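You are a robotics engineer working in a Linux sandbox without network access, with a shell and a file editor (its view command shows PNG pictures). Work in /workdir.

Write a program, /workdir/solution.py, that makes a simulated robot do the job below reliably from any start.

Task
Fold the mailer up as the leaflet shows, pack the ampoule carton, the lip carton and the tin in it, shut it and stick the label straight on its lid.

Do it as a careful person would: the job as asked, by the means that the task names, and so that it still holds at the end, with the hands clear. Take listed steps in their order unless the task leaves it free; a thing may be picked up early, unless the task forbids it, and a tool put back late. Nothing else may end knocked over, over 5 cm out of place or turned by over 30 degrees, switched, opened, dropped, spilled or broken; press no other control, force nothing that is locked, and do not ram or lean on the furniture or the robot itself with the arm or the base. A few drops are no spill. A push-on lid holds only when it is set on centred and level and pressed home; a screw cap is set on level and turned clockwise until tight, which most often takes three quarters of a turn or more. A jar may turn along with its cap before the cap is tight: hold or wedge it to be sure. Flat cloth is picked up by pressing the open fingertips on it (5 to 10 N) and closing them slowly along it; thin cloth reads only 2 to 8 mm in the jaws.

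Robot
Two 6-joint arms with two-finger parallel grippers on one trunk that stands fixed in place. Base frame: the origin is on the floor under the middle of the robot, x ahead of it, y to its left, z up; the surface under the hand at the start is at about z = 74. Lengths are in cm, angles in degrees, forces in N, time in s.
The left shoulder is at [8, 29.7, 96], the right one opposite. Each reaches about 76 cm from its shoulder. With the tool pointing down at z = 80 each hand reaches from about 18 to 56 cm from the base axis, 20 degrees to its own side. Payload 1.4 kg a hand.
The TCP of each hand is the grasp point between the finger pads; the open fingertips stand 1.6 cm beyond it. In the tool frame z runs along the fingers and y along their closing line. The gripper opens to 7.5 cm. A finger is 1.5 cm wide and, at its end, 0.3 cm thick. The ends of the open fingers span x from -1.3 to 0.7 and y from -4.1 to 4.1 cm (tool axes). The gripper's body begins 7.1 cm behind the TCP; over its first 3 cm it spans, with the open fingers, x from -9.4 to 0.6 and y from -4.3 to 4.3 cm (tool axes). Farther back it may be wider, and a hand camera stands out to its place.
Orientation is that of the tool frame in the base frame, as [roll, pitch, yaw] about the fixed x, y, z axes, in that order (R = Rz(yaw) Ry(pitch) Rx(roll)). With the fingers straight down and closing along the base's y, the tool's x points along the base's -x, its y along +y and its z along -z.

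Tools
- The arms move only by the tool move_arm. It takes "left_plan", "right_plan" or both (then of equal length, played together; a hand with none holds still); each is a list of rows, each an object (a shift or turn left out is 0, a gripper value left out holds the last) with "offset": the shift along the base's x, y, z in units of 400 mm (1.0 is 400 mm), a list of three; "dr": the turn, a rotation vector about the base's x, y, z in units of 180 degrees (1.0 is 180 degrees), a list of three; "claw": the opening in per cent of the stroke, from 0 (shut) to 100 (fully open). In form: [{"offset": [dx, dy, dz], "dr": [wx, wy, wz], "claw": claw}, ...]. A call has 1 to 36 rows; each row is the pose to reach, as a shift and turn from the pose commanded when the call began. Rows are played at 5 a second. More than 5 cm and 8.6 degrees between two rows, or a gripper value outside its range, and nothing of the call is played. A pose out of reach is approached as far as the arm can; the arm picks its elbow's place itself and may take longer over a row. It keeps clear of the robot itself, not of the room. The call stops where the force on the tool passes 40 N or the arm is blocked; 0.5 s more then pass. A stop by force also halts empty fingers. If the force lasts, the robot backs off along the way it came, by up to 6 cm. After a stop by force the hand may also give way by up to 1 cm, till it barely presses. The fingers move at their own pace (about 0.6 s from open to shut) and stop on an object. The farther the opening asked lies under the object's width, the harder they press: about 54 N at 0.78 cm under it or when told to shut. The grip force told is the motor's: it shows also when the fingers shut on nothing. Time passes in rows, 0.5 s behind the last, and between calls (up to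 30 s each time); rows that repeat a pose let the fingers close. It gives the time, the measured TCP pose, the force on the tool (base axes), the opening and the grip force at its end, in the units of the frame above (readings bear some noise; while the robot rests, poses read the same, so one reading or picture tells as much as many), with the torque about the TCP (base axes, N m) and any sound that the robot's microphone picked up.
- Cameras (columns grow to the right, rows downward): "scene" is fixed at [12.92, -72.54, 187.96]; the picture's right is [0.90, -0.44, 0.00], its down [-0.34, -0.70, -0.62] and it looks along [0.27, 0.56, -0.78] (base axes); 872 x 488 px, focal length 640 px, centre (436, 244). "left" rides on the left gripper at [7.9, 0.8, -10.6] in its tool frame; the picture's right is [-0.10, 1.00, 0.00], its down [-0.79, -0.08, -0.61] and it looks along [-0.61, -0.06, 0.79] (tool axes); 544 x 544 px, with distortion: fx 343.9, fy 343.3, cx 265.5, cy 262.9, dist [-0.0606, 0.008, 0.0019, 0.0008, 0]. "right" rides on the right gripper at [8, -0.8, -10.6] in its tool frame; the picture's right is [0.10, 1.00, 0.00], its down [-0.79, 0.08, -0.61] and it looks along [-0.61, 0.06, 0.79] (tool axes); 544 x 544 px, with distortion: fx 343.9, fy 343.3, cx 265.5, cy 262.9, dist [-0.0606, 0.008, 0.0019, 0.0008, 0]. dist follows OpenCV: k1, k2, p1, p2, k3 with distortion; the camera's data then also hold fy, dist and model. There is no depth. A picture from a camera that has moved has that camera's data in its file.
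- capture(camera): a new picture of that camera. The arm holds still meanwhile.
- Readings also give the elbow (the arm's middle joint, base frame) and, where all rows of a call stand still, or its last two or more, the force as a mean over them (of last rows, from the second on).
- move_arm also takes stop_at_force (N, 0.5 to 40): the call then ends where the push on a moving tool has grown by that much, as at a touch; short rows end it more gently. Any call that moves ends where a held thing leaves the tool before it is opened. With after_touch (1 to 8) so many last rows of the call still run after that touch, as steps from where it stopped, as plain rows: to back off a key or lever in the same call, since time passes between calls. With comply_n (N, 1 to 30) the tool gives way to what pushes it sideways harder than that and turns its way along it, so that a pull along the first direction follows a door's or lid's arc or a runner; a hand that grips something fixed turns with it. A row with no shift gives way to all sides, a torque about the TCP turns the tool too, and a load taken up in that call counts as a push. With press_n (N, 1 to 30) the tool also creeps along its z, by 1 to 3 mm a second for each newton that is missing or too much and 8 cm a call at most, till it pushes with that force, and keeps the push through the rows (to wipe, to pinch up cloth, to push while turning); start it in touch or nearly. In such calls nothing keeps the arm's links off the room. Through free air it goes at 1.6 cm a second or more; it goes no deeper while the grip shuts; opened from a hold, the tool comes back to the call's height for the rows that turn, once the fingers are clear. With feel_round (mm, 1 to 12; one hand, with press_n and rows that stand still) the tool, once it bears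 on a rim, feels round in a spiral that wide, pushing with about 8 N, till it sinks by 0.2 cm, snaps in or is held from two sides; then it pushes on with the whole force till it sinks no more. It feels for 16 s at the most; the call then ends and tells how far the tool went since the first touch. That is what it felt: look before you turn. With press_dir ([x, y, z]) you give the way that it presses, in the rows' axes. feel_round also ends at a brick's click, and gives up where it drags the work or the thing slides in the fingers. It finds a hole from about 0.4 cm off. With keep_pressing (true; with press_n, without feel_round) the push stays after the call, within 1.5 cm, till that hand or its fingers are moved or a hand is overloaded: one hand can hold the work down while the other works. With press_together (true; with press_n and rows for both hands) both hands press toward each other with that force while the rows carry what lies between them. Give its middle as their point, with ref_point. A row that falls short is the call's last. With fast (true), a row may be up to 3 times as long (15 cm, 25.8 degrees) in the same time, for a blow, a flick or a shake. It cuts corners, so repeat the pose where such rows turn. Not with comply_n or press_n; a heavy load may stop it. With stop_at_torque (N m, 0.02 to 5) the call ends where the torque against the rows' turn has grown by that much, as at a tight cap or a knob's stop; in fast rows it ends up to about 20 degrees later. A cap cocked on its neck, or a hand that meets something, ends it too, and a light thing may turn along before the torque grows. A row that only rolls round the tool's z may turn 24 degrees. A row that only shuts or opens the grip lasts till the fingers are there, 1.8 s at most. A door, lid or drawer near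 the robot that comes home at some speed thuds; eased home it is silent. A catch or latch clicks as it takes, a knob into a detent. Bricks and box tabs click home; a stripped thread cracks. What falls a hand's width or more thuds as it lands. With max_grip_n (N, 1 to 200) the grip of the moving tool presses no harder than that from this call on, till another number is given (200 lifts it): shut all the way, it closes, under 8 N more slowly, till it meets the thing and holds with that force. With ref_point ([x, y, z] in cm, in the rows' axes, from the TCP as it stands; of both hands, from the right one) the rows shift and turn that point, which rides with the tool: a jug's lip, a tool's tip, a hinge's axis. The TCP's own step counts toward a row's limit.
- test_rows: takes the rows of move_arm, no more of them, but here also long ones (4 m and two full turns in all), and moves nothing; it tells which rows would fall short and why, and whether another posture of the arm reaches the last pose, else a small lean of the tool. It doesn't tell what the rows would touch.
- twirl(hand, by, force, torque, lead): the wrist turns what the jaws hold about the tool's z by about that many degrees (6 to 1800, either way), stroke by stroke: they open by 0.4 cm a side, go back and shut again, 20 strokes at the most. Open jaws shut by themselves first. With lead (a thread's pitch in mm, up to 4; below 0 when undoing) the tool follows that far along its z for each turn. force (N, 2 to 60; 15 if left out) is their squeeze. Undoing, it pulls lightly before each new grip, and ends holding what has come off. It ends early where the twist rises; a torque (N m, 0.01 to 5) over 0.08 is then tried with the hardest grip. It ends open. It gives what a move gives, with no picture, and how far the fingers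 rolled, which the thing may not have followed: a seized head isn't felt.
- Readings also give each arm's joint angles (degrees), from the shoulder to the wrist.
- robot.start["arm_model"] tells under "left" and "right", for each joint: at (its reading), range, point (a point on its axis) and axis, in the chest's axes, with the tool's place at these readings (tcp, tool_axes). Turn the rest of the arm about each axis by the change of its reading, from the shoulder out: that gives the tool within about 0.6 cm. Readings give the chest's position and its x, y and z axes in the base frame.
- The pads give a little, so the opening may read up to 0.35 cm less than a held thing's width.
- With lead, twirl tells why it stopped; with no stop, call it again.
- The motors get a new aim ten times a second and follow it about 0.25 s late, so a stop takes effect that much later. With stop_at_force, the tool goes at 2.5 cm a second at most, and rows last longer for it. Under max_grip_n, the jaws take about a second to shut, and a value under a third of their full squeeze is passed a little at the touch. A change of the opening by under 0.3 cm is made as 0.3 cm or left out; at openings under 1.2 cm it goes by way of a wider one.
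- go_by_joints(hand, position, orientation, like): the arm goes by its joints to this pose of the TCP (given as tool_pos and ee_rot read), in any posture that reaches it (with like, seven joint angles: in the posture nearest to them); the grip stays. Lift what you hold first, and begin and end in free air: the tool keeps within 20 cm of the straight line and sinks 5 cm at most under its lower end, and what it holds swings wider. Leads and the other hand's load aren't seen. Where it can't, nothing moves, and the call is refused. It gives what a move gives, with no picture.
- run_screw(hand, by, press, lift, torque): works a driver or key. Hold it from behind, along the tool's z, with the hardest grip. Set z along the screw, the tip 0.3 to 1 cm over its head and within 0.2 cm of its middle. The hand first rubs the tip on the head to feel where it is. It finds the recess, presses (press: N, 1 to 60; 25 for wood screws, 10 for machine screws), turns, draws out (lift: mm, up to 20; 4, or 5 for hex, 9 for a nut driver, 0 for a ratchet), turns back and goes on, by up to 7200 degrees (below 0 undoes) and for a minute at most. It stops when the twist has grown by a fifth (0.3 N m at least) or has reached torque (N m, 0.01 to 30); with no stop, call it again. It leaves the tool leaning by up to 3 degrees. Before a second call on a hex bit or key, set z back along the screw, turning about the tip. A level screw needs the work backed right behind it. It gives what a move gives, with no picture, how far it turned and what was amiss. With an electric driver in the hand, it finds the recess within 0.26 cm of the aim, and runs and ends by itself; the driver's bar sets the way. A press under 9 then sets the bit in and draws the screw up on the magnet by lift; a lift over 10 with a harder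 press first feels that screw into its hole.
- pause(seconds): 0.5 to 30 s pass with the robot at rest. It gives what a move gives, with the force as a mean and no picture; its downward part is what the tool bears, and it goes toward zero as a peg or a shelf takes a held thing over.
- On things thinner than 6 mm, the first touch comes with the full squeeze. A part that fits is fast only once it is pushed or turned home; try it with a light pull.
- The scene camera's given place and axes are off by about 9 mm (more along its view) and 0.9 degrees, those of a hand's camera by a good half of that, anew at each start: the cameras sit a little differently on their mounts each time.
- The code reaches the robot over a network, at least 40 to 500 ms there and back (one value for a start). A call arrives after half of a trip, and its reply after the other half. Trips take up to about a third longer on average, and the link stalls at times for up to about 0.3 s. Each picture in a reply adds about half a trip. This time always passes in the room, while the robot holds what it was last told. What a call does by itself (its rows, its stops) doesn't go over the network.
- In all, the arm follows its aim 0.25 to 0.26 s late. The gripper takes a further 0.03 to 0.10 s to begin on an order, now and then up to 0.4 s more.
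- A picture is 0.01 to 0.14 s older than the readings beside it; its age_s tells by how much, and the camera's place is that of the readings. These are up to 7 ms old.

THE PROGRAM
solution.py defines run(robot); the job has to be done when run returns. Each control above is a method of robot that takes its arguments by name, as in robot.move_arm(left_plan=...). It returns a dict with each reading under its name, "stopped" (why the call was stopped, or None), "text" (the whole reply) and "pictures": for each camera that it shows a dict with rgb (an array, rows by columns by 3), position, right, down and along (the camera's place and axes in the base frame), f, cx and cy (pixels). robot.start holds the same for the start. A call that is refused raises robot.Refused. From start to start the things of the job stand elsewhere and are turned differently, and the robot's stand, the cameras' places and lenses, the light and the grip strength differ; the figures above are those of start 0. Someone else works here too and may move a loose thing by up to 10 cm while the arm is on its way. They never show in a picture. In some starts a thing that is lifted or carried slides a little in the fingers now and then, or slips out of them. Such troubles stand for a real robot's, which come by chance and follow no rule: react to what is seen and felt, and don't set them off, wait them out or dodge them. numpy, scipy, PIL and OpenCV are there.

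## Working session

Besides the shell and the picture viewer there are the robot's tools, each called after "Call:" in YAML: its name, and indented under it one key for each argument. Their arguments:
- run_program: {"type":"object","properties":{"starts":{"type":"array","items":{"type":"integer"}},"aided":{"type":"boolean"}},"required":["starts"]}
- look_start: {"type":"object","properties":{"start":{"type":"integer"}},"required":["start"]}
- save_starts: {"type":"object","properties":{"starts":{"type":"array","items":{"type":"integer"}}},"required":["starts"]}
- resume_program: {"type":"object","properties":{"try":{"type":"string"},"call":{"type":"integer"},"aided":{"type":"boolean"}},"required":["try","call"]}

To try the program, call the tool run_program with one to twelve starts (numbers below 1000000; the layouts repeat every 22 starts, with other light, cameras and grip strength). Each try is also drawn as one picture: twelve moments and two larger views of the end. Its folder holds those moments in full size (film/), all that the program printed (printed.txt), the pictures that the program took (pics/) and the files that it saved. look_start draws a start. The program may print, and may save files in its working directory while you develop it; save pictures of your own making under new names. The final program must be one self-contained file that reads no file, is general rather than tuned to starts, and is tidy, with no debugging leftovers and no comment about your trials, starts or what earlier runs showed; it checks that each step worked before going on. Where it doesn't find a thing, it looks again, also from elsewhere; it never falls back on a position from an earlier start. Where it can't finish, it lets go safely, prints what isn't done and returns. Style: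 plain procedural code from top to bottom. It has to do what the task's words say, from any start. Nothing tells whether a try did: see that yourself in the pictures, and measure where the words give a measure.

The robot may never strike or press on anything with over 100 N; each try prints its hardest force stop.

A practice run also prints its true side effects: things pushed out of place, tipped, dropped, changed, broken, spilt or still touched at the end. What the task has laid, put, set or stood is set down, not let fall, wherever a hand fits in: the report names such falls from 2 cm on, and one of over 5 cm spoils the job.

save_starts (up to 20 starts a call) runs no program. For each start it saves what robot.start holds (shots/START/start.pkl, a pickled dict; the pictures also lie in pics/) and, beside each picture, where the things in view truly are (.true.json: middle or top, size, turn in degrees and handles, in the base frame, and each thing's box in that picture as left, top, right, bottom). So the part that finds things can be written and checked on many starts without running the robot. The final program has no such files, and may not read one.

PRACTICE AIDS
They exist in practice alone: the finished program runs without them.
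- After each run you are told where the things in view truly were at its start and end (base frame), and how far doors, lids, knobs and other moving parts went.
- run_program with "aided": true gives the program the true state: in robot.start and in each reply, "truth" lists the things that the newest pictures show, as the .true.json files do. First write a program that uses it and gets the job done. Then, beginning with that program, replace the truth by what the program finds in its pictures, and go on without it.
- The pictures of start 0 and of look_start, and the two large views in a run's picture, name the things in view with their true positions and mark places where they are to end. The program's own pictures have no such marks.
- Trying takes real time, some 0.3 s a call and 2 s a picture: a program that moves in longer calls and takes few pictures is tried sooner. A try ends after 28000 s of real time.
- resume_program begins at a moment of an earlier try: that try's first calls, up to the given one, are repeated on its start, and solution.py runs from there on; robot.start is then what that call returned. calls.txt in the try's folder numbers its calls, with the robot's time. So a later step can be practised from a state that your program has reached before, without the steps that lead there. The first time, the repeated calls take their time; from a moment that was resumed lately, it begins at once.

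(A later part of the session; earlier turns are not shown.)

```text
truly, at the start (base frame, cm): mailer middle [39.1, -0.8, 74.1], turned -144.0 degrees; ampoule carton middle [49.5, 33.5, 75.2], turned -88.0 degrees; mailer inside top [39.3, -1.1, 74.3], turned -144.0 degrees; lip carton middle [31.5, 33.5, 75.2], turned -88.0 degrees; tin middle [38.8, 33.5, 75.2], turned -90.0 degrees; label middle [41.0, -38.1, 81.5], turned -79.0 degrees; label feeder middle [45.3, -37.3, 77.7], turned -79.0 degrees; mailer right lid wing middle [40.2, -22.2, 74.1], turned to 0.0 degrees (shut 90.0, open 0.0); goods tray middle [42.0, 33.5, 74.6], turned -90.0 degrees; mailer left front ear middle [43.9, 13.8, 74.1], turned to -0.0 degrees (shut 90.0, open 0.0); mailer front wall middle [33.7, 6.5, 74.1], turned to 0.0 degrees (shut 90.0, open 0.0); mailer right back ear middle [34.2, -15.4, 74.1], turned to 0.0 degrees (shut 90.0, open 0.0); mailer right inner wall middle [22.0, -13.3, 74.1], turned to 0.0 degrees (shut 90.0, open 0.0); mailer right wall top middle [24.9, -11.1, 74.1], turned to 0.0 degrees (shut 90.0, open 0.0); mailer tuck flap middle [54.7, -22.2, 74.1], turned to -0.0 degrees (shut 90.0, open 0.0); mailer right front ear middle [23.7, -1.0, 74.1], turned to -0.0 degrees (shut 90.0, open 0.0)
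truly, at the end (base frame, cm): mailer middle [38.2, 1.4, 74.1], turned -88.0 degrees; label middle [37.9, -0.8, 80.9], turned -89.0 degrees; mailer left wall top middle [37.8, 11.4, 80.9], turned to 90.5 degrees (shut 90.0, open 0.0); mailer right wall top middle [38.7, -8.6, 80.9], turned to 92.4 degrees (shut 90.0, open 0.0); mailer left front ear middle [34.7, 11.3, 77.4], turned to 89.5 degrees (shut 90.0, open 0.0); goods tray middle [41.8, 33.5, 74.6], turned -90.0 degrees; mailer left outer wall middle [37.8, 11.8, 77.6], turned to 89.6 degrees (shut 90.0, open 0.0); label feeder middle [45.3, -37.3, 77.7], turned -79.0 degrees; mailer left lid wing middle [38.0, 10.6, 78.2], turned to 91.7 degrees (shut 90.0, open 0.0); mailer left inner wall middle [37.8, 11.1, 77.6], turned to 88.9 degrees (shut 90.0, open 0.0); mailer right front ear middle [35.5, -8.7, 77.4], turned to 89.5 degrees (shut 90.0, open 0.0); mailer right outer wall middle [38.7, -8.9, 77.6], turned to 89.6 degrees (shut 90.0, open 0.0); mailer right inner wall middle [38.6, -8.2, 77.6], turned to 87.0 degrees (shut 90.0, open 0.0); mailer right lid wing middle [38.7, -7.2, 78.3], turned to 103.2 degrees (shut 90.0, open 0.0); mailer lid middle [38.3, 1.4, 80.7], turned to 91.3 degrees (shut 90.0, open 0.0); mailer front wall middle [32.6, 1.2, 77.5], turned to 89.3 degrees (shut 90.0, open 0.0)
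truly, parts that move: mailer right lid wing turns from 90 (shut) to 0 (open) degrees: 0 at the start, 0 to 172 on the way, 103.2 at the end; mailer left front ear turns from 90 (shut) to 0 (open) degrees: -0 at the start, -73.7 to 172 on the way, 89.5 at the end; mailer front wall turns from 90 (shut) to 0 (open) degrees: 0 at the start, 0 to 160.4 on the way, 89.3 at the end; mailer right back ear turns from 90 (shut) to 0 (open) degrees: 0 at the start, 0 to 172 on the way, 89.5 at the end; mailer right inner wall turns from 90 (shut) to 0 (open) degrees: 0 at the start, -0.2 to 109.9 on the way, 87 at the end; mailer right wall top turns from 90 (shut) to 0 (open) degrees: 0 at the start, -0.8 to 94.9 on the way, 92.4 at the end; mailer tuck flap turns from 90 (shut) to 0 (open) degrees: -0 at the start, -0 to 133.9 on the way, 88.3 at the end; mailer right front ear turns from 90 (shut) to 0 (open) degrees: -0 at the start, -73.7 to 172 on the way, 89.5 at the end

start 104: the program ran to its end; ended at 1079 s after 524 calls; force stops 1, the hardest at 40 N; side effects: none; picture: runs/085_start104/film.png
truly, at the start (base frame, cm): mailer middle [41.1, -0.4, 74.1], turned -86.0 degrees; ampoule carton middle [37.7, 33.9, 75.2], turned 90.0 degrees; mailer inside top [41.5, -0.4, 74.3], turned -86.0 degrees; lip carton middle [55.7, 33.3, 75.2], turned 90.0 degrees; tin middle [48.4, 33.5, 75.2], turned 88.0 degrees; label middle [45.7, -34.3, 81.5], turned -93.0 degrees; mailer front wall middle [32.1, -1.0, 74.1], turned to 0.0 degrees (shut 90.0, open 0.0); mailer right front ear middle [33.0, -13.5, 74.1], turned to -0.0 degrees (shut 90.0, open 0.0); mailer right outer wall middle [42.0, -14.1, 74.1], turned to -0.0 degrees (shut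 90.0, open 0.0); mailer right wall top middle [42.2, -17.9, 74.1], turned to 0.0 degrees (shut 90.0, open 0.0); mailer left front ear middle [31.5, 11.5, 74.1], turned to -0.0 degrees (shut 90.0, open 0.0); mailer right inner wall middle [42.5, -21.5, 74.1], turned to 0.0 degrees (shut 90.0, open 0.0); goods tray middle [45.2, 33.6, 74.6], turned 88.0 degrees; mailer back wall middle [50.2, 0.2, 74.1], turned to -0.0 degrees (shut 90.0, open 0.0); mailer right back ear middle [50.8, -12.3, 74.1], turned to 0.0 degrees (shut 90.0, open 0.0); mailer left outer wall middle [40.3, 13.3, 74.1], turned to -0.0 degrees (shut 90.0, open 0.0)
truly, at the end (base frame, cm): mailer middle [38.7, 0.7, 74.1], turned -91.0 degrees; label middle [38.5, -1.6, 80.9], turned -91.0 degrees; mailer left wall top middle [38.8, 10.7, 81.0], turned to 89.4 degrees (shut 90.0, open 0.0); mailer right wall top middle [38.5, -9.4, 80.9], turned to 92.4 degrees (shut 90.0, open 0.0); mailer left inner wall middle [38.8, 10.3, 77.6], turned to 90.0 degrees (shut 90.0, open 0.0); mailer right front ear middle [35.4, -9.3, 77.4], turned to 89.5 degrees (shut 90.0, open 0.0); goods tray middle [45.2, 33.5, 74.6], turned 89.0 degrees; mailer right outer wall middle [38.5, -9.7, 77.6], turned to 89.6 degrees (shut 90.0, open 0.0); label feeder middle [50.0, -34.5, 77.7], turned -93.0 degrees; mailer right inner wall middle [38.5, -9.0, 77.6], turned to 87.0 degrees (shut 90.0, open 0.0); mailer right lid wing middle [38.7, -8.0, 78.3], turned to 103.2 degrees (shut 90.0, open 0.0); mailer lid middle [38.7, 0.7, 80.7], turned to 91.5 degrees (shut 90.0, open 0.0); mailer front wall middle [33.0, 0.7, 77.5], turned to 89.4 degrees (shut 90.0, open 0.0); mailer tuck flap middle [33.3, 0.7, 77.4], turned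 to 88.2 degrees (shut 90.0, open 0.0); mailer back wall middle [44.2, 0.6, 77.6], turned to 91.0 degrees (shut 90.0, open 0.0)
truly, parts that move: mailer front wall turns from 90 (shut) to 0 (open) degrees: 0 at the start, 0 to 160 on the way, 89.4 at the end; mailer right front ear turns from 90 (shut) to 0 (open) degrees: -0 at the start, -72.2 to 172 on the way, 89.5 at the end; mailer right outer wall turns from 90 (shut) to 0 (open) degrees: -0 at the start, -0.2 to 90.4 on the way, 89.6 at the end; mailer right wall top turns from 90 (shut) to 0 (open) degrees: 0 at the start, 0 to 94.4 on the way, 92.4 at the end; mailer left front ear turns from 90 (shut) to 0 (open) degrees: -0 at the start, -72.2 to 172 on the way, 89.5 at the end; mailer right inner wall turns from 90 (shut) to 0 (open) degrees: 0 at the start, 0 to 109.3 on the way, 87 at the end; mailer back wall turns from 90 (shut) to 0 (open) degrees: -0 at the start, -0.1 to 91.1 on the way, 91 at the end; mailer right back ear turns from 90 (shut) to 0 (open) degrees: 0 at the start, 0 to 172 on the way, 89.5 at the end

start 105: the program ran to its end; ended at 1311 s after 673 calls; force stops 6, the hardest at 42 N; side effects: none; picture: runs/085_start105/film.png
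truly, at the start (base frame, cm): mailer middle [39.3, -9.8, 74.1], turned -70.0 degrees; ampoule carton middle [55.5, 29.3, 75.2], turned -85.0 degrees; mailer inside top [39.7, -9.7, 74.3], turned -70.0 degrees; lip carton middle [37.5, 28.3, 75.2], turned -85.0 degrees; tin middle [44.8, 28.7, 75.2], turned -87.0 degrees; label middle [47.2, -43.5, 81.5], turned -114.0 degrees; mailer front wall middle [30.8, -12.9, 74.1], turned to 0.0 degrees (shut 90.0, open 0.0); mailer left front ear middle [26.6, -1.1, 74.1], turned to -0.0 degrees (shut 90.0, open 0.0); mailer left outer wall middle [34.6, 3.1, 74.1], turned to -0.0 degrees (shut 90.0, open 0.0); mailer left inner wall middle [32.1, 10.1, 74.1], turned to 0.0 degrees (shut 90.0, open 0.0); mailer right front ear middle [35.2, -24.6, 74.1], turned to -0.0 degrees (shut 90.0, open 0.0); mailer back wall middle [47.8, -6.7, 74.1], turned to -0.0 degrees (shut 90.0, open 0.0); mailer left wall top middle [33.3, 6.6, 74.1], turned to 0.0 degrees (shut 90.0, open 0.0); mailer right outer wall middle [44.0, -22.7, 74.1], turned to -0.0 degrees (shut 90.0, open 0.0); mailer left back ear middle [43.4, 5.0, 74.1], turned to 0.0 degrees (shut 90.0, open 0.0); goods tray middle [48.0, 28.9, 74.6], turned -87.0 degrees
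truly, at the end (base frame, cm): label middle [37.5, -2.1, 80.9], turned -90.0 degrees; mailer left wall top middle [38.4, 10.6, 81.0], turned to 83.2 degrees (shut 90.0, open 0.0); mailer right wall top middle [38.0, -9.4, 80.9], turned to 92.1 degrees (shut 90.0, open 0.0); mailer right front ear middle [34.9, -9.3, 77.4], turned to 89.5 degrees (shut 90.0, open 0.0); mailer left inner wall middle [38.4, 10.3, 77.7], turned to 96.2 degrees (shut 90.0, open 0.0); mailer right outer wall middle [38.0, -9.7, 77.6], turned to 89.6 degrees (shut 90.0, open 0.0); mailer right inner wall middle [38.0, -9.0, 77.6], turned to 87.3 degrees (shut 90.0, open 0.0); mailer right lid wing middle [38.2, -8.0, 78.3], turned to 103.2 degrees (shut 90.0, open 0.0); goods tray middle [48.1, 28.9, 74.6], turned -87.0 degrees; mailer lid middle [38.2, 0.6, 80.7], turned to 91.4 degrees (shut 90.0, open 0.0); mailer front wall middle [32.5, 0.7, 77.5], turned to 89.3 degrees (shut 90.0, open 0.0); mailer tuck flap middle [32.8, 0.7, 77.4], turned to 88.3 degrees (shut 90.0, open 0.0); label feeder middle [51.1, -45.2, 77.7], turned -114.0 degrees; mailer back wall middle [43.8, 0.5, 77.6], turned to 91.0 degrees (shut 90.0, open 0.0)
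truly, parts that move: mailer front wall turns from 90 (shut) to 0 (open) degrees: 0 at the start, 0 to 160.2 on the way, 89.3 at the end; mailer left front ear turns from 90 (shut) to 0 (open) degrees: -0 at the start, -73.3 to 172 on the way, 89.5 at the end; mailer left outer wall turns from 90 (shut) to 0 (open) degrees: -0 at the start, -0 to 90.6 on the way, 89.6 at the end; mailer left inner wall turns from 90 (shut) to 0 (open) degrees: 0 at the start, -0.6 to 113.1 on the way, 96.2 at the end; mailer right front ear turns from 90 (shut) to 0 (open) degrees: -0 at the start, -73.3 to 172 on the way, 89.5 at the end; mailer back wall turns from 90 (shut) to 0 (open) degrees: -0 at the start, -0.1 to 91.1 on the way, 91 at the end; mailer left wall top turns from 90 (shut) to 0 (open) degrees: 0 at the start, -0.7 to 90.2 on the way, 83.2 at the end; mailer right outer wall turns from 90 (shut) to 0 (open) degrees: -0 at the start, -0 to 90.5 on the way, 89.6 at the end
Trying again, as the tabs of the right wall did not click home.
Trying again, as a hand was stopped on its way.

start 106: the program ran to its end; ended at 792 s after 460 calls; force stops 1, the hardest at 40 N; side effects: none; picture: runs/085_start106/film.png
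truly, at the start (base frame, cm): mailer middle [38.3, 7.3, 74.1], turned -58.0 degrees; ampoule carton middle [36.5, 38.7, 75.2], turned 100.0 degrees; mailer inside top [38.6, 7.5, 74.3], turned -58.0 degrees; lip carton middle [54.3, 41.3, 75.2], turned 100.0 degrees; tin middle [47.1, 40.2, 75.2], turned 98.0 degrees; label middle [47.0, -36.0, 81.5], turned -71.0 degrees; label feeder middle [51.0, -34.6, 77.7], turned -71.0 degrees; goods tray middle [43.9, 39.8, 74.6], turned 98.0 degrees; mailer left inner wall middle [27.0, 25.2, 74.1], turned to 0.0 degrees (shut 90.0, open 0.0); mailer right front ear middle [37.4, -8.1, 74.1], turned to -0.0 degrees (shut 90.0, open 0.0); mailer right inner wall middle [49.5, -10.6, 74.1], turned to 0.0 degrees (shut 90.0, open 0.0); mailer left wall top middle [29.0, 22.1, 74.1], turned to 0.0 degrees (shut 90.0, open 0.0); mailer right wall top middle [47.6, -7.5, 74.1], turned to 0.0 degrees (shut 90.0, open 0.0); mailer right outer wall middle [45.6, -4.4, 74.1], turned to -0.0 degrees (shut 90.0, open 0.0); mailer left outer wall middle [31.0, 18.9, 74.1], turned to -0.0 degrees (shut 90.0, open 0.0); mailer left back ear middle [39.2, 22.6, 74.1], turned to 0.0 degrees (shut 90.0, open 0.0)
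truly, at the end (base frame, cm): label middle [35.8, -1.0, 80.9], turned -89.0 degrees; mailer left wall top middle [35.7, 11.1, 81.0], turned to 89.4 degrees (shut 90.0, open 0.0); mailer right wall top middle [36.2, -8.9, 80.9], turned to 92.3 degrees (shut 90.0, open 0.0); mailer left inner wall middle [35.7, 10.7, 77.6], turned to 90.0 degrees (shut 90.0, open 0.0); mailer right front ear middle [33.0, -9.0, 77.4], turned to 89.5 degrees (shut 90.0, open 0.0); mailer right outer wall middle [36.2, -9.3, 77.6], turned to 89.6 degrees (shut 90.0, open 0.0); mailer right inner wall middle [36.2, -8.5, 77.6], turned to 87.1 degrees (shut 90.0, open 0.0); mailer right lid wing middle [36.3, -7.5, 78.3], turned to 103.2 degrees (shut 90.0, open 0.0); goods tray middle [43.9, 39.8, 74.6], turned 98.0 degrees; label feeder middle [51.0, -34.6, 77.7], turned -71.0 degrees; mailer lid middle [36.0, 1.1, 80.7], turned to 91.5 degrees (shut 90.0, open 0.0); mailer front wall middle [30.3, 0.9, 77.5], turned to 89.4 degrees (shut 90.0, open 0.0); mailer tuck flap middle [30.6, 1.0, 77.4], turned to 88.2 degrees (shut 90.0, open 0.0); mailer back wall middle [41.5, 1.2, 77.6], turned to 91.0 degrees (shut 90.0, open 0.0)
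truly, parts that move: mailer left inner wall turns from 90 (shut) to 0 (open) degrees: 0 at the start, 0 to 110.8 on the way, 90 at the end; mailer right front ear turns from 90 (shut) to 0 (open) degrees: -0 at the start, -77.6 to 172 on the way, 89.5 at the end; mailer right inner wall turns from 90 (shut) to 0 (open) degrees: 0 at the start, 0 to 107.3 on the way, 87.1 at the end; mailer left wall top turns from 90 (shut) to 0 (open) degrees: 0 at the start, 0 to 94.1 on the way, 89.4 at the end; mailer right wall top turns from 90 (shut) to 0 (open) degrees: 0 at the start, 0 to 94.1 on the way, 92.3 at the end; mailer right outer wall turns from 90 (shut) to 0 (open) degrees: -0 at the start, -0 to 90.4 on the way, 89.6 at the end; mailer left outer wall turns from 90 (shut) to 0 (open) degrees: -0 at the start, -0 to 90.4 on the way, 89.6 at the end; mailer left back ear turns from 90 (shut) to 0 (open) degrees: 0 at the start, 0 to 172 on the way, 89.5 at the end

start 107: the program ran to its end; ended at 993 s after 481 calls; force stops 1, the hardest at 40 N; side effects: none; picture: runs/085_start107/film.png
truly, at the start (base frame, cm): mailer middle [38.8, 5.8, 74.1], turned -109.0 degrees; ampoule carton middle [53.5, 42.0, 75.2], turned -68.0 degrees; mailer inside top [39.2, 5.7, 74.3], turned -109.0 degrees; lip carton middle [36.5, 35.9, 75.2], turned -68.0 degrees; tin middle [43.4, 38.4, 75.2], turned -70.0 degrees; label middle [46.3, -35.6, 81.5], turned -87.0 degrees; mailer right front ear middle [26.3, -3.2, 74.1], turned to -0.0 degrees (shut 90.0, open 0.0); mailer right outer wall middle [34.4, -7.2, 74.1], turned to -0.0 degrees (shut 90.0, open 0.0); mailer right wall top middle [33.2, -10.8, 74.1], turned to 0.0 degrees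 (shut 90.0, open 0.0); mailer front wall middle [30.3, 8.7, 74.1], turned to 0.0 degrees (shut 90.0, open 0.0); mailer right inner wall middle [32.0, -14.2, 74.1], turned to 0.0 degrees (shut 90.0, open 0.0); mailer right back ear middle [43.2, -8.9, 74.1], turned to 0.0 degrees (shut 90.0, open 0.0); mailer back wall middle [47.4, 2.9, 74.1], turned to -0.0 degrees (shut 90.0, open 0.0); mailer left front ear middle [34.4, 20.5, 74.1], turned to -0.0 degrees (shut 90.0, open 0.0); mailer right lid wing middle [52.0, -11.1, 74.1], turned to 0.0 degrees (shut 90.0, open 0.0); mailer left outer wall middle [43.2, 18.8, 74.1], turned to -0.0 degrees (shut 90.0, open 0.0)
truly, at the end (base frame, cm): label middle [46.3, -35.6, 81.5], turned -87.0 degrees; mailer left wall top middle [38.6, 10.7, 80.9], turned to 90.4 degrees (shut 90.0, open 0.0); mailer right wall top middle [38.9, -9.4, 80.9], turned to 92.5 degrees (shut 90.0, open 0.0); mailer right front ear middle [35.7, -9.4, 77.4], turned to 89.5 degrees (shut 90.0, open 0.0); mailer left outer wall middle [38.6, 11.0, 77.6], turned to 89.6 degrees (shut 90.0, open 0.0); mailer right outer wall middle [38.9, -9.7, 77.6], turned to 89.6 degrees (shut 90.0, open 0.0); mailer left lid wing middle [38.8, 9.7, 78.2], turned to 93.6 degrees (shut 90.0, open 0.0); mailer right inner wall middle [38.9, -9.0, 77.6], turned to 86.9 degrees (shut 90.0, open 0.0); mailer right lid wing middle [39.0, -8.0, 78.3], turned to 103.2 degrees (shut 90.0, open 0.0); label feeder middle [50.6, -35.4, 77.7], turned -87.0 degrees; goods tray middle [46.4, 39.7, 74.6], turned -71.0 degrees; mailer lid middle [38.8, 0.7, 80.7], turned to 91.3 degrees (shut 90.0, open 0.0); mailer front wall middle [33.1, 0.6, 77.5], turned to 89.3 degrees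 (shut 90.0, open 0.0); mailer tuck flap middle [33.4, 0.6, 77.4], turned to 88.3 degrees (shut 90.0, open 0.0); mailer back wall middle [44.3, 0.7, 77.6], turned to 91.1 degrees (shut 90.0, open 0.0)
truly, parts that move: mailer right front ear turns from 90 (shut) to 0 (open) degrees: -0 at the start, -76.6 to 172 on the way, 89.5 at the end; mailer right outer wall turns from 90 (shut) to 0 (open) degrees: -0 at the start, -0 to 90.4 on the way, 89.6 at the end; mailer right wall top turns from 90 (shut) to 0 (open) degrees: 0 at the start, -0.1 to 94.1 on the way, 92.5 at the end; mailer front wall turns from 90 (shut) to 0 (open) degrees: 0 at the start, 0 to 161 on the way, 89.3 at the end; mailer right inner wall turns from 90 (shut) to 0 (open) degrees: 0 at the start, -0.1 to 105.7 on the way, 86.9 at the end; mailer right back ear turns from 90 (shut) to 0 (open) degrees: 0 at the start, 0 to 172 on the way, 89.5 at the end; mailer back wall turns from 90 (shut) to 0 (open) degrees: -0 at the start, -0.1 to 91.1 on the way, 91.1 at the end; mailer left front ear turns from 90 (shut) to 0 (open) degrees: -0 at the start, -76.6 to 172 on the way, 89.5 at the end
Trying again, as the left hand finds no posture for its work.
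Trying again, as the left hand finds no posture for its work.
Trying again, as the left hand finds no posture for its work.
Stopped, as the left hand finds no posture for its work. Not done: shutting the lid, sticking the label on.

start 108: the program ran to its end; ended at 966 s after 545 calls; force stops 0; side effects: none; picture: runs/085_start108/film.png
truly, at the start (base frame, cm): mailer middle [47.5, 1.1, 74.1], turned 9.0 degrees; ampoule carton middle [54.5, 43.5, 75.2], turned -88.0 degrees; mailer inside top [47.5, 1.5, 74.3], turned 9.0 degrees; lip carton middle [36.5, 43.5, 75.2], turned -88.0 degrees; tin middle [43.8, 43.5, 75.2], turned -90.0 degrees; label middle [45.9, -29.1, 81.5], turned -95.0 degrees; label feeder middle [50.2, -29.4, 77.7], turned -95.0 degrees; goods tray middle [47.0, 43.5, 74.6], turned -90.0 degrees; mailer left front ear middle [36.6, -9.7, 74.1], turned to -0.0 degrees (shut 90.0, open 0.0); mailer tuck flap middle [43.3, 27.2, 74.1], turned to -0.0 degrees (shut 90.0, open 0.0); mailer left lid wing middle [33.1, 17.0, 74.1], turned to 0.0 degrees (shut 90.0, open 0.0); mailer front wall middle [49.0, -7.8, 74.1], turned to 0.0 degrees (shut 90.0, open 0.0); mailer left inner wall middle [26.6, -2.2, 74.1], turned to 0.0 degrees (shut 90.0, open 0.0); mailer left wall top middle [30.3, -1.7, 74.1], turned to 0.0 degrees (shut 90.0, open 0.0); mailer left outer wall middle [34.0, -1.1, 74.1], turned to -0.0 degrees (shut 90.0, open 0.0)
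truly, at the end (base frame, cm): mailer middle [37.8, 2.8, 74.1], turned -90.0 degrees; label middle [37.5, 0.4, 80.9], turned -90.0 degrees; mailer left wall top middle [37.8, 12.8, 80.9], turned to 91.1 degrees (shut 90.0, open 0.0); mailer left front ear middle [34.6, 12.8, 77.4], turned to 89.5 degrees (shut 90.0, open 0.0); mailer left outer wall middle [37.8, 13.2, 77.6], turned to 89.6 degrees (shut 90.0, open 0.0); mailer left lid wing middle [38.0, 11.8, 78.2], turned to 93.7 degrees (shut 90.0, open 0.0); mailer left inner wall middle [37.8, 12.4, 77.6], turned to 88.3 degrees (shut 90.0, open 0.0); mailer right wall top middle [37.7, -7.2, 80.9], turned to 92.3 degrees (shut 90.0, open 0.0); label feeder middle [50.2, -29.4, 77.7], turned -95.0 degrees; mailer right front ear middle [34.6, -7.2, 77.4], turned to 89.5 degrees (shut 90.0, open 0.0); mailer right outer wall middle [37.7, -7.5, 77.6], turned to 89.6 degrees (shut 90.0, open 0.0); mailer right inner wall middle [37.7, -6.8, 77.6], turned to 87.1 degrees (shut 90.0, open 0.0); mailer right lid wing middle [37.9, -5.8, 78.3], turned to 103.2 degrees (shut 90.0, open 0.0); mailer lid middle [37.8, 2.8, 80.7], turned to 91.4 degrees (shut 90.0, open 0.0); mailer front wall middle [32.1, 2.8, 77.5], turned to 89.4 degrees (shut 90.0, open 0.0); mailer tuck flap middle [32.4, 2.8, 77.4], turned to 88.2 degrees (shut 90.0, open 0.0)
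truly, parts that move: mailer left front ear turns from 90 (shut) to 0 (open) degrees: -0 at the start, -76.5 to 172 on the way, 89.5 at the end; mailer tuck flap turns from 90 (shut) to 0 (open) degrees: -0 at the start, -0 to 126.6 on the way, 88.2 at the end; mailer left lid wing turns from 90 (shut) to 0 (open) degrees: 0 at the start, -0.1 to 172 on the way, 93.7 at the end; mailer front wall turns from 90 (shut) to 0 (open) degrees: 0 at the start, 0 to 161 on the way, 89.4 at the end; mailer left inner wall turns from 90 (shut) to 0 (open) degrees: 0 at the start, 0 to 110.5 on the way, 88.3 at the end; mailer left wall top turns from 90 (shut) to 0 (open) degrees: 0 at the start, 0 to 94.9 on the way, 91.1 at the end; mailer left outer wall turns from 90 (shut) to 0 (open) degrees: -0 at the start, -0 to 90.4 on the way, 89.6 at the end; mailer lid turns from 90 (shut) to 0 (open) degrees: -0 at the start, -2.1 to 91.5 on the way, 91.4 at the end
Trying again, as a hand was stopped on its way.

start 109: the program ran to its end; ended at 937 s after 466 calls; force stops 0; side effects: none; picture: runs/085_start109/film.png
truly, at the start (base frame, cm): mailer middle [47.3, 1.8, 74.1], turned -95.0 degrees; ampoule carton middle [64.5, 38.5, 75.2], turned -88.0 degrees; mailer inside top [47.7, 1.7, 74.3], turned -95.0 degrees; lip carton middle [46.5, 38.5, 75.2], turned -88.0 degrees; tin middle [53.8, 38.5, 75.2], turned -90.0 degrees; label middle [56.9, -31.7, 81.5], turned -93.0 degrees; mailer right inner wall middle [45.6, -19.3, 74.1], turned to 0.0 degrees (shut 90.0, open 0.0); mailer right wall top middle [45.9, -15.7, 74.1], turned to 0.0 degrees (shut 90.0, open 0.0); label feeder middle [61.2, -31.9, 77.7], turned -93.0 degrees;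 mailer right front ear middle [37.4, -10.0, 74.1], turned to -0.0 degrees (shut 90.0, open 0.0); mailer right outer wall middle [46.2, -11.9, 74.1], turned to -0.0 degrees (shut 90.0, open 0.0); goods tray middle [57.0, 38.5, 74.6], turned -90.0 degrees; mailer right back ear middle [55.2, -11.4, 74.1], turned to 0.0 degrees (shut 90.0, open 0.0)
truly, at the end (base frame, cm): label middle [40.2, 0.0, 80.9], turned -88.0 degrees; mailer left wall top middle [40.0, 12.7, 80.9], turned to 91.4 degrees (shut 90.0, open 0.0); mailer left inner wall middle [40.0, 12.4, 77.6], turned to 88.0 degrees (shut 90.0, open 0.0); mailer right wall top middle [40.6, -7.3, 80.9], turned to 92.7 degrees (shut 90.0, open 0.0); mailer right front ear middle [37.4, -7.4, 77.4], turned to 89.5 degrees (shut 90.0, open 0.0); mailer right outer wall middle [40.6, -7.6, 77.6], turned to 89.6 degrees (shut 90.0, open 0.0); mailer right inner wall middle [40.6, -6.9, 77.6], turned to 86.7 degrees (shut 90.0, open 0.0); mailer right lid wing middle [40.7, -5.9, 78.3], turned to 103.2 degrees (shut 90.0, open 0.0); mailer lid middle [40.4, 2.7, 80.7], turned to 91.4 degrees (shut 90.0, open 0.0); mailer front wall middle [34.6, 2.6, 77.5], turned to 89.3 degrees (shut 90.0, open 0.0); mailer tuck flap middle [34.9, 2.6, 77.4], turned to 88.2 degrees (shut 90.0, open 0.0); mailer back wall middle [45.9, 2.9, 77.6], turned to 91.0 degrees (shut 90.0, open 0.0); goods tray middle [57.0, 38.5, 74.6], turned -90.0 degrees; label feeder middle [61.2, -31.9, 77.7], turned -93.0 degrees
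truly, parts that move: mailer right inner wall turns from 90 (shut) to 0 (open) degrees: 0 at the start, -0.1 to 108.2 on the way, 86.7 at the end; mailer right wall top turns from 90 (shut) to 0 (open) degrees: 0 at the start, -0.1 to 94.5 on the way, 92.7 at the end; mailer right front ear turns from 90 (shut) to 0 (open) degrees: -0 at the start, -76.4 to 172 on the way, 89.5 at the end; mailer right outer wall turns from 90 (shut) to 0 (open) degrees: -0 at the start, -0 to 90.4 on the way, 89.6 at the end; mailer right back ear turns from 90 (shut) to 0 (open) degrees: 0 at the start, 0 to 172 on the way, 89.5 at the end; mailer left front ear turns from 90 (shut) to 0 (open) degrees: -0 at the start, -76.4 to 172 on the way, 89.5 at the end; mailer left inner wall turns from 90 (shut) to 0 (open) degrees: 0 at the start, -0.1 to 108.9 on the way, 88 at the end; mailer left wall top turns from 90 (shut) to 0 (open) degrees: 0 at the start, -0.1 to 94.3 on the way, 91.4 at the end

start 110: the program ran to its end; ended at 874 s after 462 calls; force stops 0; side effects: none; picture: runs/085_start110/film.png
truly, at the start (base frame, cm): mailer middle [41.0, 0.2, 74.1], turned -74.0 degrees; ampoule carton middle [59.5, 38.5, 75.2], turned -88.0 degrees; mailer inside top [41.4, 0.3, 74.3], turned -74.0 degrees; lip carton middle [41.5, 38.5, 75.2], turned -88.0 degrees; tin middle [48.8, 38.5, 75.2], turned -90.0 degrees; label middle [50.7, -33.2, 81.5], turned -111.0 degrees; label feeder middle [54.7, -34.8, 77.7], turned -111.0 degrees; mailer right inner wall middle [46.9, -20.2, 74.1], turned to 0.0 degrees (shut 90.0, open 0.0); mailer right front ear middle [35.9, -14.3, 74.1], turned to -0.0 degrees (shut 90.0, open 0.0); mailer right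 wall top middle [45.8, -16.6, 74.1], turned to 0.0 degrees (shut 90.0, open 0.0); mailer right outer wall middle [44.8, -13.1, 74.1], turned to -0.0 degrees (shut 90.0, open 0.0); goods tray middle [52.0, 38.5, 74.6], turned -90.0 degrees; mailer front wall middle [32.3, -2.3, 74.1], turned to 0.0 degrees (shut 90.0, open 0.0); mailer right back ear middle [53.0, -9.4, 74.1], turned to 0.0 degrees (shut 90.0, open 0.0)
truly, at the end (base frame, cm): label middle [37.7, 0.6, 80.9], turned -89.0 degrees; mailer left wall top middle [37.7, 12.6, 81.0], turned to 89.6 degrees (shut 90.0, open 0.0); mailer left lid wing middle [37.8, 11.7, 78.2], turned to 92.8 degrees (shut 90.0, open 0.0); mailer left inner wall middle [37.7, 12.3, 77.6], turned to 89.8 degrees (shut 90.0, open 0.0); mailer right wall top middle [38.1, -7.4, 80.9], turned to 92.3 degrees (shut 90.0, open 0.0); mailer right front ear middle [35.0, -7.5, 77.4], turned to 89.5 degrees (shut 90.0, open 0.0); mailer right outer wall middle [38.1, -7.7, 77.6], turned to 89.6 degrees (shut 90.0, open 0.0); mailer right inner wall middle [38.1, -7.0, 77.6], turned to 87.1 degrees (shut 90.0, open 0.0); mailer right lid wing middle [38.3, -6.0, 78.3], turned to 103.2 degrees (shut 90.0, open 0.0); mailer lid middle [37.9, 2.6, 80.7], turned to 91.4 degrees (shut 90.0, open 0.0); label feeder middle [54.7, -34.8, 77.7], turned -111.0 degrees; mailer front wall middle [32.2, 2.5, 77.5], turned to 89.4 degrees (shut 90.0, open 0.0); mailer tuck flap middle [32.5, 2.5, 77.4], turned to 88.2 degrees (shut 90.0, open 0.0); goods tray middle [52.0, 38.5, 74.6], turned -90.0 degrees; mailer back wall middle [43.5, 2.7, 77.6], turned to 91.0 degrees (shut 90.0, open 0.0)
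truly, parts that move: mailer right inner wall turns from 90 (shut) to 0 (open) degrees: 0 at the start, 0 to 109.1 on the way, 87.1 at the end; mailer right front ear turns from 90 (shut) to 0 (open) degrees: -0 at the start, -75.7 to 172 on the way, 89.5 at the end; mailer right wall top turns from 90 (shut) to 0 (open) degrees: 0 at the start, -0.1 to 94.1 on the way, 92.3 at the end; mailer right outer wall turns from 90 (shut) to 0 (open) degrees: -0 at the start, -0.1 to 90.4 on the way, 89.6 at the end; mailer front wall turns from 90 (shut) to 0 (open) degrees: 0 at the start, 0 to 160.8 on the way, 89.4 at the end; mailer right back ear turns from 90 (shut) to 0 (open) degrees: 0 at the start, 0 to 172 on the way, 89.5 at the end; mailer left inner wall turns from 90 (shut) to 0 (open) degrees: 0 at the start, 0 to 109.5 on the way, 89.8 at the end; mailer left wall top turns from 90 (shut) to 0 (open) degrees: 0 at the start, 0 to 94.1 on the way, 89.6 at the end

start 111: the program ran to its end; ended at 855 s after 465 calls; force stops 0; side effects: none; picture: runs/085_start111/film.png
truly, at the start (base frame, cm): mailer middle [40.7, -3.7, 74.1], turned -99.0 degrees; ampoule carton middle [54.5, 28.5, 75.2], turned -88.0 degrees; mailer inside top [41.1, -3.8, 74.3], turned -99.0 degrees; lip carton middle [36.5, 28.5, 75.2], turned -88.0 degrees; tin middle [43.8, 28.5, 75.2], turned -90.0 degrees; label middle [47.0, -42.6, 81.5], turned -90.0 degrees; mailer left front ear middle [33.8, 10.0, 74.1], turned to -0.0 degrees (shut 90.0, open 0.0); mailer left inner wall middle [43.9, 17.2, 74.1], turned to 0.0 degrees (shut 90.0, open 0.0); mailer left wall top middle [43.4, 13.6, 74.1], turned to 0.0 degrees (shut 90.0, open 0.0);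 mailer left outer wall middle [42.8, 9.9, 74.1], turned to -0.0 degrees (shut 90.0, open 0.0); goods tray middle [47.0, 28.5, 74.6], turned -90.0 degrees; mailer left back ear middle [51.4, 7.3, 74.1], turned to 0.0 degrees (shut 90.0, open 0.0); mailer front wall middle [31.8, -2.4, 74.1], turned to 0.0 degrees (shut 90.0, open 0.0); label feeder middle [51.3, -42.6, 77.7], turned -90.0 degrees; mailer right inner wall middle [37.5, -24.7, 74.1], turned to 0.0 degrees (shut 90.0, open 0.0); mailer right wall top middle [38.1, -21.0, 74.1], turned to 0.0 degrees (shut 90.0, open 0.0)
truly, at the end (base frame, cm): label middle [38.3, -2.6, 80.9], turned -89.0 degrees; mailer right wall top middle [38.7, -10.0, 80.9], turned to 92.3 degrees (shut 90.0, open 0.0); mailer left wall top middle [38.2, 10.0, 81.0], turned to 89.9 degrees (shut 90.0, open 0.0); mailer right front ear middle [35.5, -10.1, 77.4], turned to 89.5 degrees (shut 90.0, open 0.0); mailer right outer wall middle [38.7, -10.3, 77.6], turned to 89.6 degrees (shut 90.0, open 0.0); mailer left outer wall middle [38.2, 10.4, 77.6], turned to 89.6 degrees (shut 90.0, open 0.0); mailer right inner wall middle [38.6, -9.6, 77.6], turned to 87.1 degrees (shut 90.0, open 0.0); mailer right lid wing middle [38.8, -8.6, 78.3], turned to 103.2 degrees (shut 90.0, open 0.0); mailer left inner wall middle [38.2, 9.7, 77.6], turned to 89.5 degrees (shut 90.0, open 0.0); goods tray middle [47.0, 28.5, 74.6], turned -90.0 degrees; label feeder middle [51.3, -42.6, 77.7], turned -90.0 degrees; mailer lid middle [38.4, 0.0, 80.7], turned to 91.3 degrees (shut 90.0, open 0.0); mailer front wall middle [32.7, -0.1, 77.5], turned to 89.2 degrees (shut 90.0, open 0.0); mailer tuck flap middle [33.0, -0.1, 77.4], turned to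 88.3 degrees (shut 90.0, open 0.0); mailer back wall middle [44.0, 0.2, 77.6], turned to 91.1 degrees (shut 90.0, open 0.0)
truly, parts that move: mailer left front ear turns from 90 (shut) to 0 (open) degrees: -0 at the start, -76.2 to 172 on the way, 89.5 at the end; mailer left inner wall turns from 90 (shut) to 0 (open) degrees: 0 at the start, 0 to 110 on the way, 89.5 at the end; mailer left wall top turns from 90 (shut) to 0 (open) degrees: 0 at the start, -0.1 to 94.7 on the way, 89.9 at the end; mailer left outer wall turns from 90 (shut) to 0 (open) degrees: -0 at the start, -0 to 90.4 on the way, 89.6 at the end; mailer left back ear turns from 90 (shut) to 0 (open) degrees: 0 at the start, -3.4 to 172 on the way, 89.5 at the end; mailer front wall turns from 90 (shut) to 0 (open) degrees: 0 at the start, 0 to 160.9 on the way, 89.2 at the end; mailer right inner wall turns from 90 (shut) to 0 (open) degrees: 0 at the start, 0 to 106.5 on the way, 87.1 at the end; mailer right wall top turns from 90 (shut) to 0 (open) degrees: 0 at the start, 0 to 94.1 on the way, 92.3 at the end
```

```bash
cd /workdir && mkdir -p v && cat src/*.py > /tmp/sol_plain.py && grep -E "^==|PRINT|TEXT|choose|TRAVEL|BAD|END" runs/085_start107/log.txt | tail -40 | cut -c1-260; cat src/55_lid.py
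```

```text
== 012_fold_front_wall t=22.5
== 041_fold_front_ear_right t=91.2
== 071_fold_front_ear_left t=138.3
== 103_fold_back_ear_right t=186.4
== 131_fold_back_ear_left t=244.1
   TEXT stopped in row 4 (right hand): the force on the tool passed its limit at 40 N (the readings are from after the stop); the commanded pose is now the measured one [] [-4.1, 0.7, 0.0] [3.3, 1.9, 1.1]
== 149_build_left_wall t=282.1
   TEXT stopped in row 3 (left hand): the held thing left the tool; the commanded pose is now the measured one [] [0.2, -1.2, 0.0] [1.0, -0.3, -1.4]
   TEXT  ['heard: click, click'] [-1.1, 4.0, 6.0] [0.2, -2.0, 11.7]
== 235_build_right_wall t=465.3
   fit l BAD sh 0.10 st 0.96 n185 cam 0.0 0.0 M 38.0 -8.8 -94 (d 0.2 -0.2 0.1)
  choose hold_down l {'place': (3, 0), 'lean': 20, 'forward': 10, 'turn': (25, 90)} cost 4.4 margin 42 q3 123 strain 16 room 0.6 (2.5s) cloud 0.6 ball 19 row 4/8 at [-0.  6. 20.] table 7.3 beam 7.5 arm 11.5
   TEXT  ['heard: click, click'] [0.1, -1.0, 9.3] [-0.8, -2.9, 10.4]
== 319_take_good_ampoule_carton t=645.4
== 326_lay_good_left_ampoule_carton t=662.5
== 333_take_good_lip_carton t=679.6
  TRAVEL left arrive room 0.3 margin 37 cloud 0.3 ball 54 row 0/22 at [-1.  5. 20.] table 14.1 beam 8.7 arm 17.0
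== 343_lay_good_left_lip_carton t=706.7
== 350_take_good_tin t=718.7
== 358_lay_good_left_tin t=742.2
== 365_fold_lid_flaps t=756.5
  choose plan_lid_flap r {'lean': 60, 'along': 5.2} cost 3.2 margin 18 q3 75 strain 2 room 0.7 (0.1s) cloud 0.7 ball 53 row 41/50 at [ 9.  2. 19.] table 9.1 beam 21.4
== 428_shut_lid t=857.5
== 436_fold_lid_flaps t=882.4
PRINT Trying again, as the left hand finds no posture for its work.
== 451_fold_lid_flaps t=915.3
PRINT Trying again, as the left hand finds no posture for its work.
== 464_fold_lid_flaps t=946.1
PRINT Trying again, as the left hand finds no posture for its work.
== 478_fold_lid_flaps t=978.6
PRINT Stopped, as the left hand finds no posture for its work. Not done: shutting the lid, sticking the label on.
END 992.8 38.8,0.7,-89 t0 lbe:90 lfe:90 liw:89 llW:94 low:90 lwT:90 rfe:90 riw:87 rlW:103 row:90 rwT:92 {'ampoule carton': ([40.1, 0.9, 75.1], -175.0), 'lip carton': ([39.1, 0.4, 76.7], -98.0), 'tin': ([39.8, 0.8, 78.3], -164.0), 'label': ([46.3, -35.6, 81.5],


# ---------------------------------------------------------------- the lid

LID = TUCK_V - LID_V
LID_PARTS = ['lid', 'tuck flap', 'left wing', 'right wing']


def lid_lean():
    """By how many degrees the lid leans forward from upright."""
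    return S.folds['back wall'] + S.folds['lid'] - 90


def on_lid(hand, angle, place, R, gap=0.0, down=0.0, finger=None):
    """A waypoint that is given for the upright lid, from its hinge, and has turned forward with it by this angle."""
    turn = about(X, angle)
    return at(hand, lid_hinge() + turn @ place, turn @ R, gap, (0, 0, -down), finger)


def lid_hinge():
    return np.array([0, FLOOR_V + WALL * cos_sin(np.clip(S.folds['back wall'], 86, 91))[0], WALL + CARD / 2])


def hold_lid(hand, avoid):
    """Takes the standing lid from the side, across its flat wing, and sets it upright."""
    def make(lean, s):
        R = tool(lean, spin=90)
        return [on_lid(hand, angle, (7.6, 0, s) - back * R[:, 2], R, gap)
                for angle, back, gap in ((lid_lean(), 9.5, 4.5), (lid_lean(), 0, 4.5), (0, 0, 0))]
    cloud = obstacles(without=['lid', hand + ' wing'], sweeps=[{'tuck flap': angle} for angle in (65, 95, 125)])
    chosen = choose(hand, make, cloud, swept(OTHER[hand], avoid), lean=(62, 66, 58), s=(4.6, 5.2))
    arrive({hand: make(**chosen)[0], OTHER[hand]: avoid[0]})
    look(hand)
    ways = make(**chosen)
    stroke(hand, ways[:2], cm=2.5)
    pinch(hand, 'lid')
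    stroke(hand, ways[2:])
    S.folds['lid'] -= lid_lean()


def lid_flap_ways(hand, name, lean, along, end=128):
    """The tuck flap is creased only so far that it still springs against the front wall, which keeps the lid shut."""
    if name == 'tuck flap':
        return pinch_fold_ways(hand, lid_hinge() + (along, 0, LID), Z, -Y, tool(lean, spin=90), 5.1, S.folds[name], end)
    return pinch_fold_ways(hand, lid_hinge() + (WING_U + 0.2, 0, along), X, -Y, tool(lean, spin=90), 3.7, S.folds[name], depth=2)


def plan_lid_flap(hand, name):
    choices = dict(lean=(52, 60, 45), along=(1, 3)) if name == 'tuck flap' else dict(lean=(60, 64, 57), along=(4.6, 5.2))
    cloud = obstacles(without=[name, 'lid', hand + ' wing'])
    return choose(hand, lambda **choice: joined(lid_flap_ways(hand, name, **choice)), cloud, None, **choices)


def fold_lid_flap(hand, name, pressed=0.0, **options):
    """Gives back the waypoints that let the flap go."""
    chosen = plan_lid_flap(hand, name)
    travel(hand, lid_flap_ways(hand, name, **chosen).enter[0])
    look(hand)
    ways = lid_flap_ways(hand, name, **chosen, **options)
    pinch_fold(hand, ways, pressed)
    if pressed and not 0.36 < reading(hand).gap < 1.2:
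        raise Failed(f'the {name} did not fold over')
    return ways.leave


def fold_lid_flaps():
    """The right hand keeps hold of its wing, so as to steady the lid. Gives back the waypoints that let it go."""
    hold_lid('left', joined(lid_flap_ways('right', 'tuck flap', **plan_lid_flap('right', 'tuck flap'))))
    for end in (128, 134, 140):
        if S.folds['tuck flap'] < 54:
            stroke('right', fold_lid_flap('right', 'tuck flap', end=end))
            look('right', {'tuck flap': (62, 0, 30)})
    if S.folds['tuck flap'] < 48:
        raise Failed('the tuck flap did not take its crease')
    leave = fold_lid_flap('right', 'right wing', 0.4)
    S.folds['right wing'] = 172
    grip('left', 3.5)
    stroke('left', [shifted(S.aim['left'], -9.5 * S.aim['left'].R[:, 2])], cm=2.5, settle=0)
    stroke('left', fold_lid_flap('left', 'left wing', 1.2), max_grip_n=200)
    look('left', {'left wing': (95, 20, 60)})
    return leave


def shutting_ways(hand, lean, u):
    """The open fingers sit over the lid's front corner and carry it down; one then presses the lid home."""
    def astride(angle, deep, force=0.0, behind=0.0):
        R = about(X, -min(angle + 8, 28)) @ tool(np.interp(angle, (0, 30), (lean, 20)), spin=90)
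        gap = 3.9 / abs(R[1, 1])
        down = deep + gap * abs(R[2, 1]) - 0.5 * abs(R[2, 0])
        return on_lid(hand, angle, (u, CARD / 2 + behind, LID - down), R, gap + 0.3 * behind, force, Y)

    def on_top(angle, force, up=0.0):
        return on_lid(hand, angle, (u, CARD / 2 + 0.2 + up, 7.4), about(X, -7 - angle) @ tool(20, spin=90), 4.4, force, Y)
    first = np.clip(lid_lean(), 0, 52)
    return SimpleNamespace(
        over=[astride(first, -5, 0, 1.3), astride(first, -2, 0, 1.3), astride(first, -0.5, 3, 1.3)],
        enter=[astride(first, 0.7, 6, 0.7), astride(first, 1.7, 7)],
        carry=[astride(angle, np.interp(angle, (58, 68), (1.8, 1)), np.interp(angle, (15, 35), (6, 3.5)))
               for angle in (5, 15, 25, 35, 45, 52, 58, 63, 68) if angle > first],
        press=[on_top(70, 7), on_top(76, 8), on_top(83, 8), on_top(90, 10), on_top(90, 16)],
        leave=[on_top(90, 6), on_top(90, 0), on_top(90, 0, 1.5), on_top(90, 0, 8)])


def shut_lid(leave):
    chosen = choose('left', lambda **choice: joined(shutting_ways('left', **choice)),
                    obstacles(without=[*LID_PARTS, 'front wall']), None, lean=(35, 25, 45), u=(2, 4))
    travel('left', shutting_ways('left', **chosen).over[0])
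    look('left')
    ways = shutting_ways('left', **chosen)
    stroke('left', ways.over + ways.enter, cm=0.8)
    if leave:
        stroke('right', leave, max_grip_n=200)
        S.folds['right wing'] = 98
    S.unsure = ['lid']
    stroke('left', ways.carry + ways.press, cm=0.8, degrees=4, settle=4)
    stroke('left', ways.leave)
    S.folds.update({'lid': 91, 'tuck flap': 90})
    look('left', {'lid': (91, 70, 45)})


def shut_next():
    """Folds the lid's flaps if they need it, and shuts the lid. Tells whether that was still to do."""
    flaps_folded = S.folds['tuck flap'] > 42 and min(S.folds['left wing'], S.folds['right wing']) > 72
    if flaps_folded and lid_lean() > 78:
        return False
    make_room(unfit_for_lid)
    S.unsure = LID_PARTS if lid_lean() < 45 else ['lid']
    shut_lid([] if flaps_folded else fold_lid_flaps())
    return True
```

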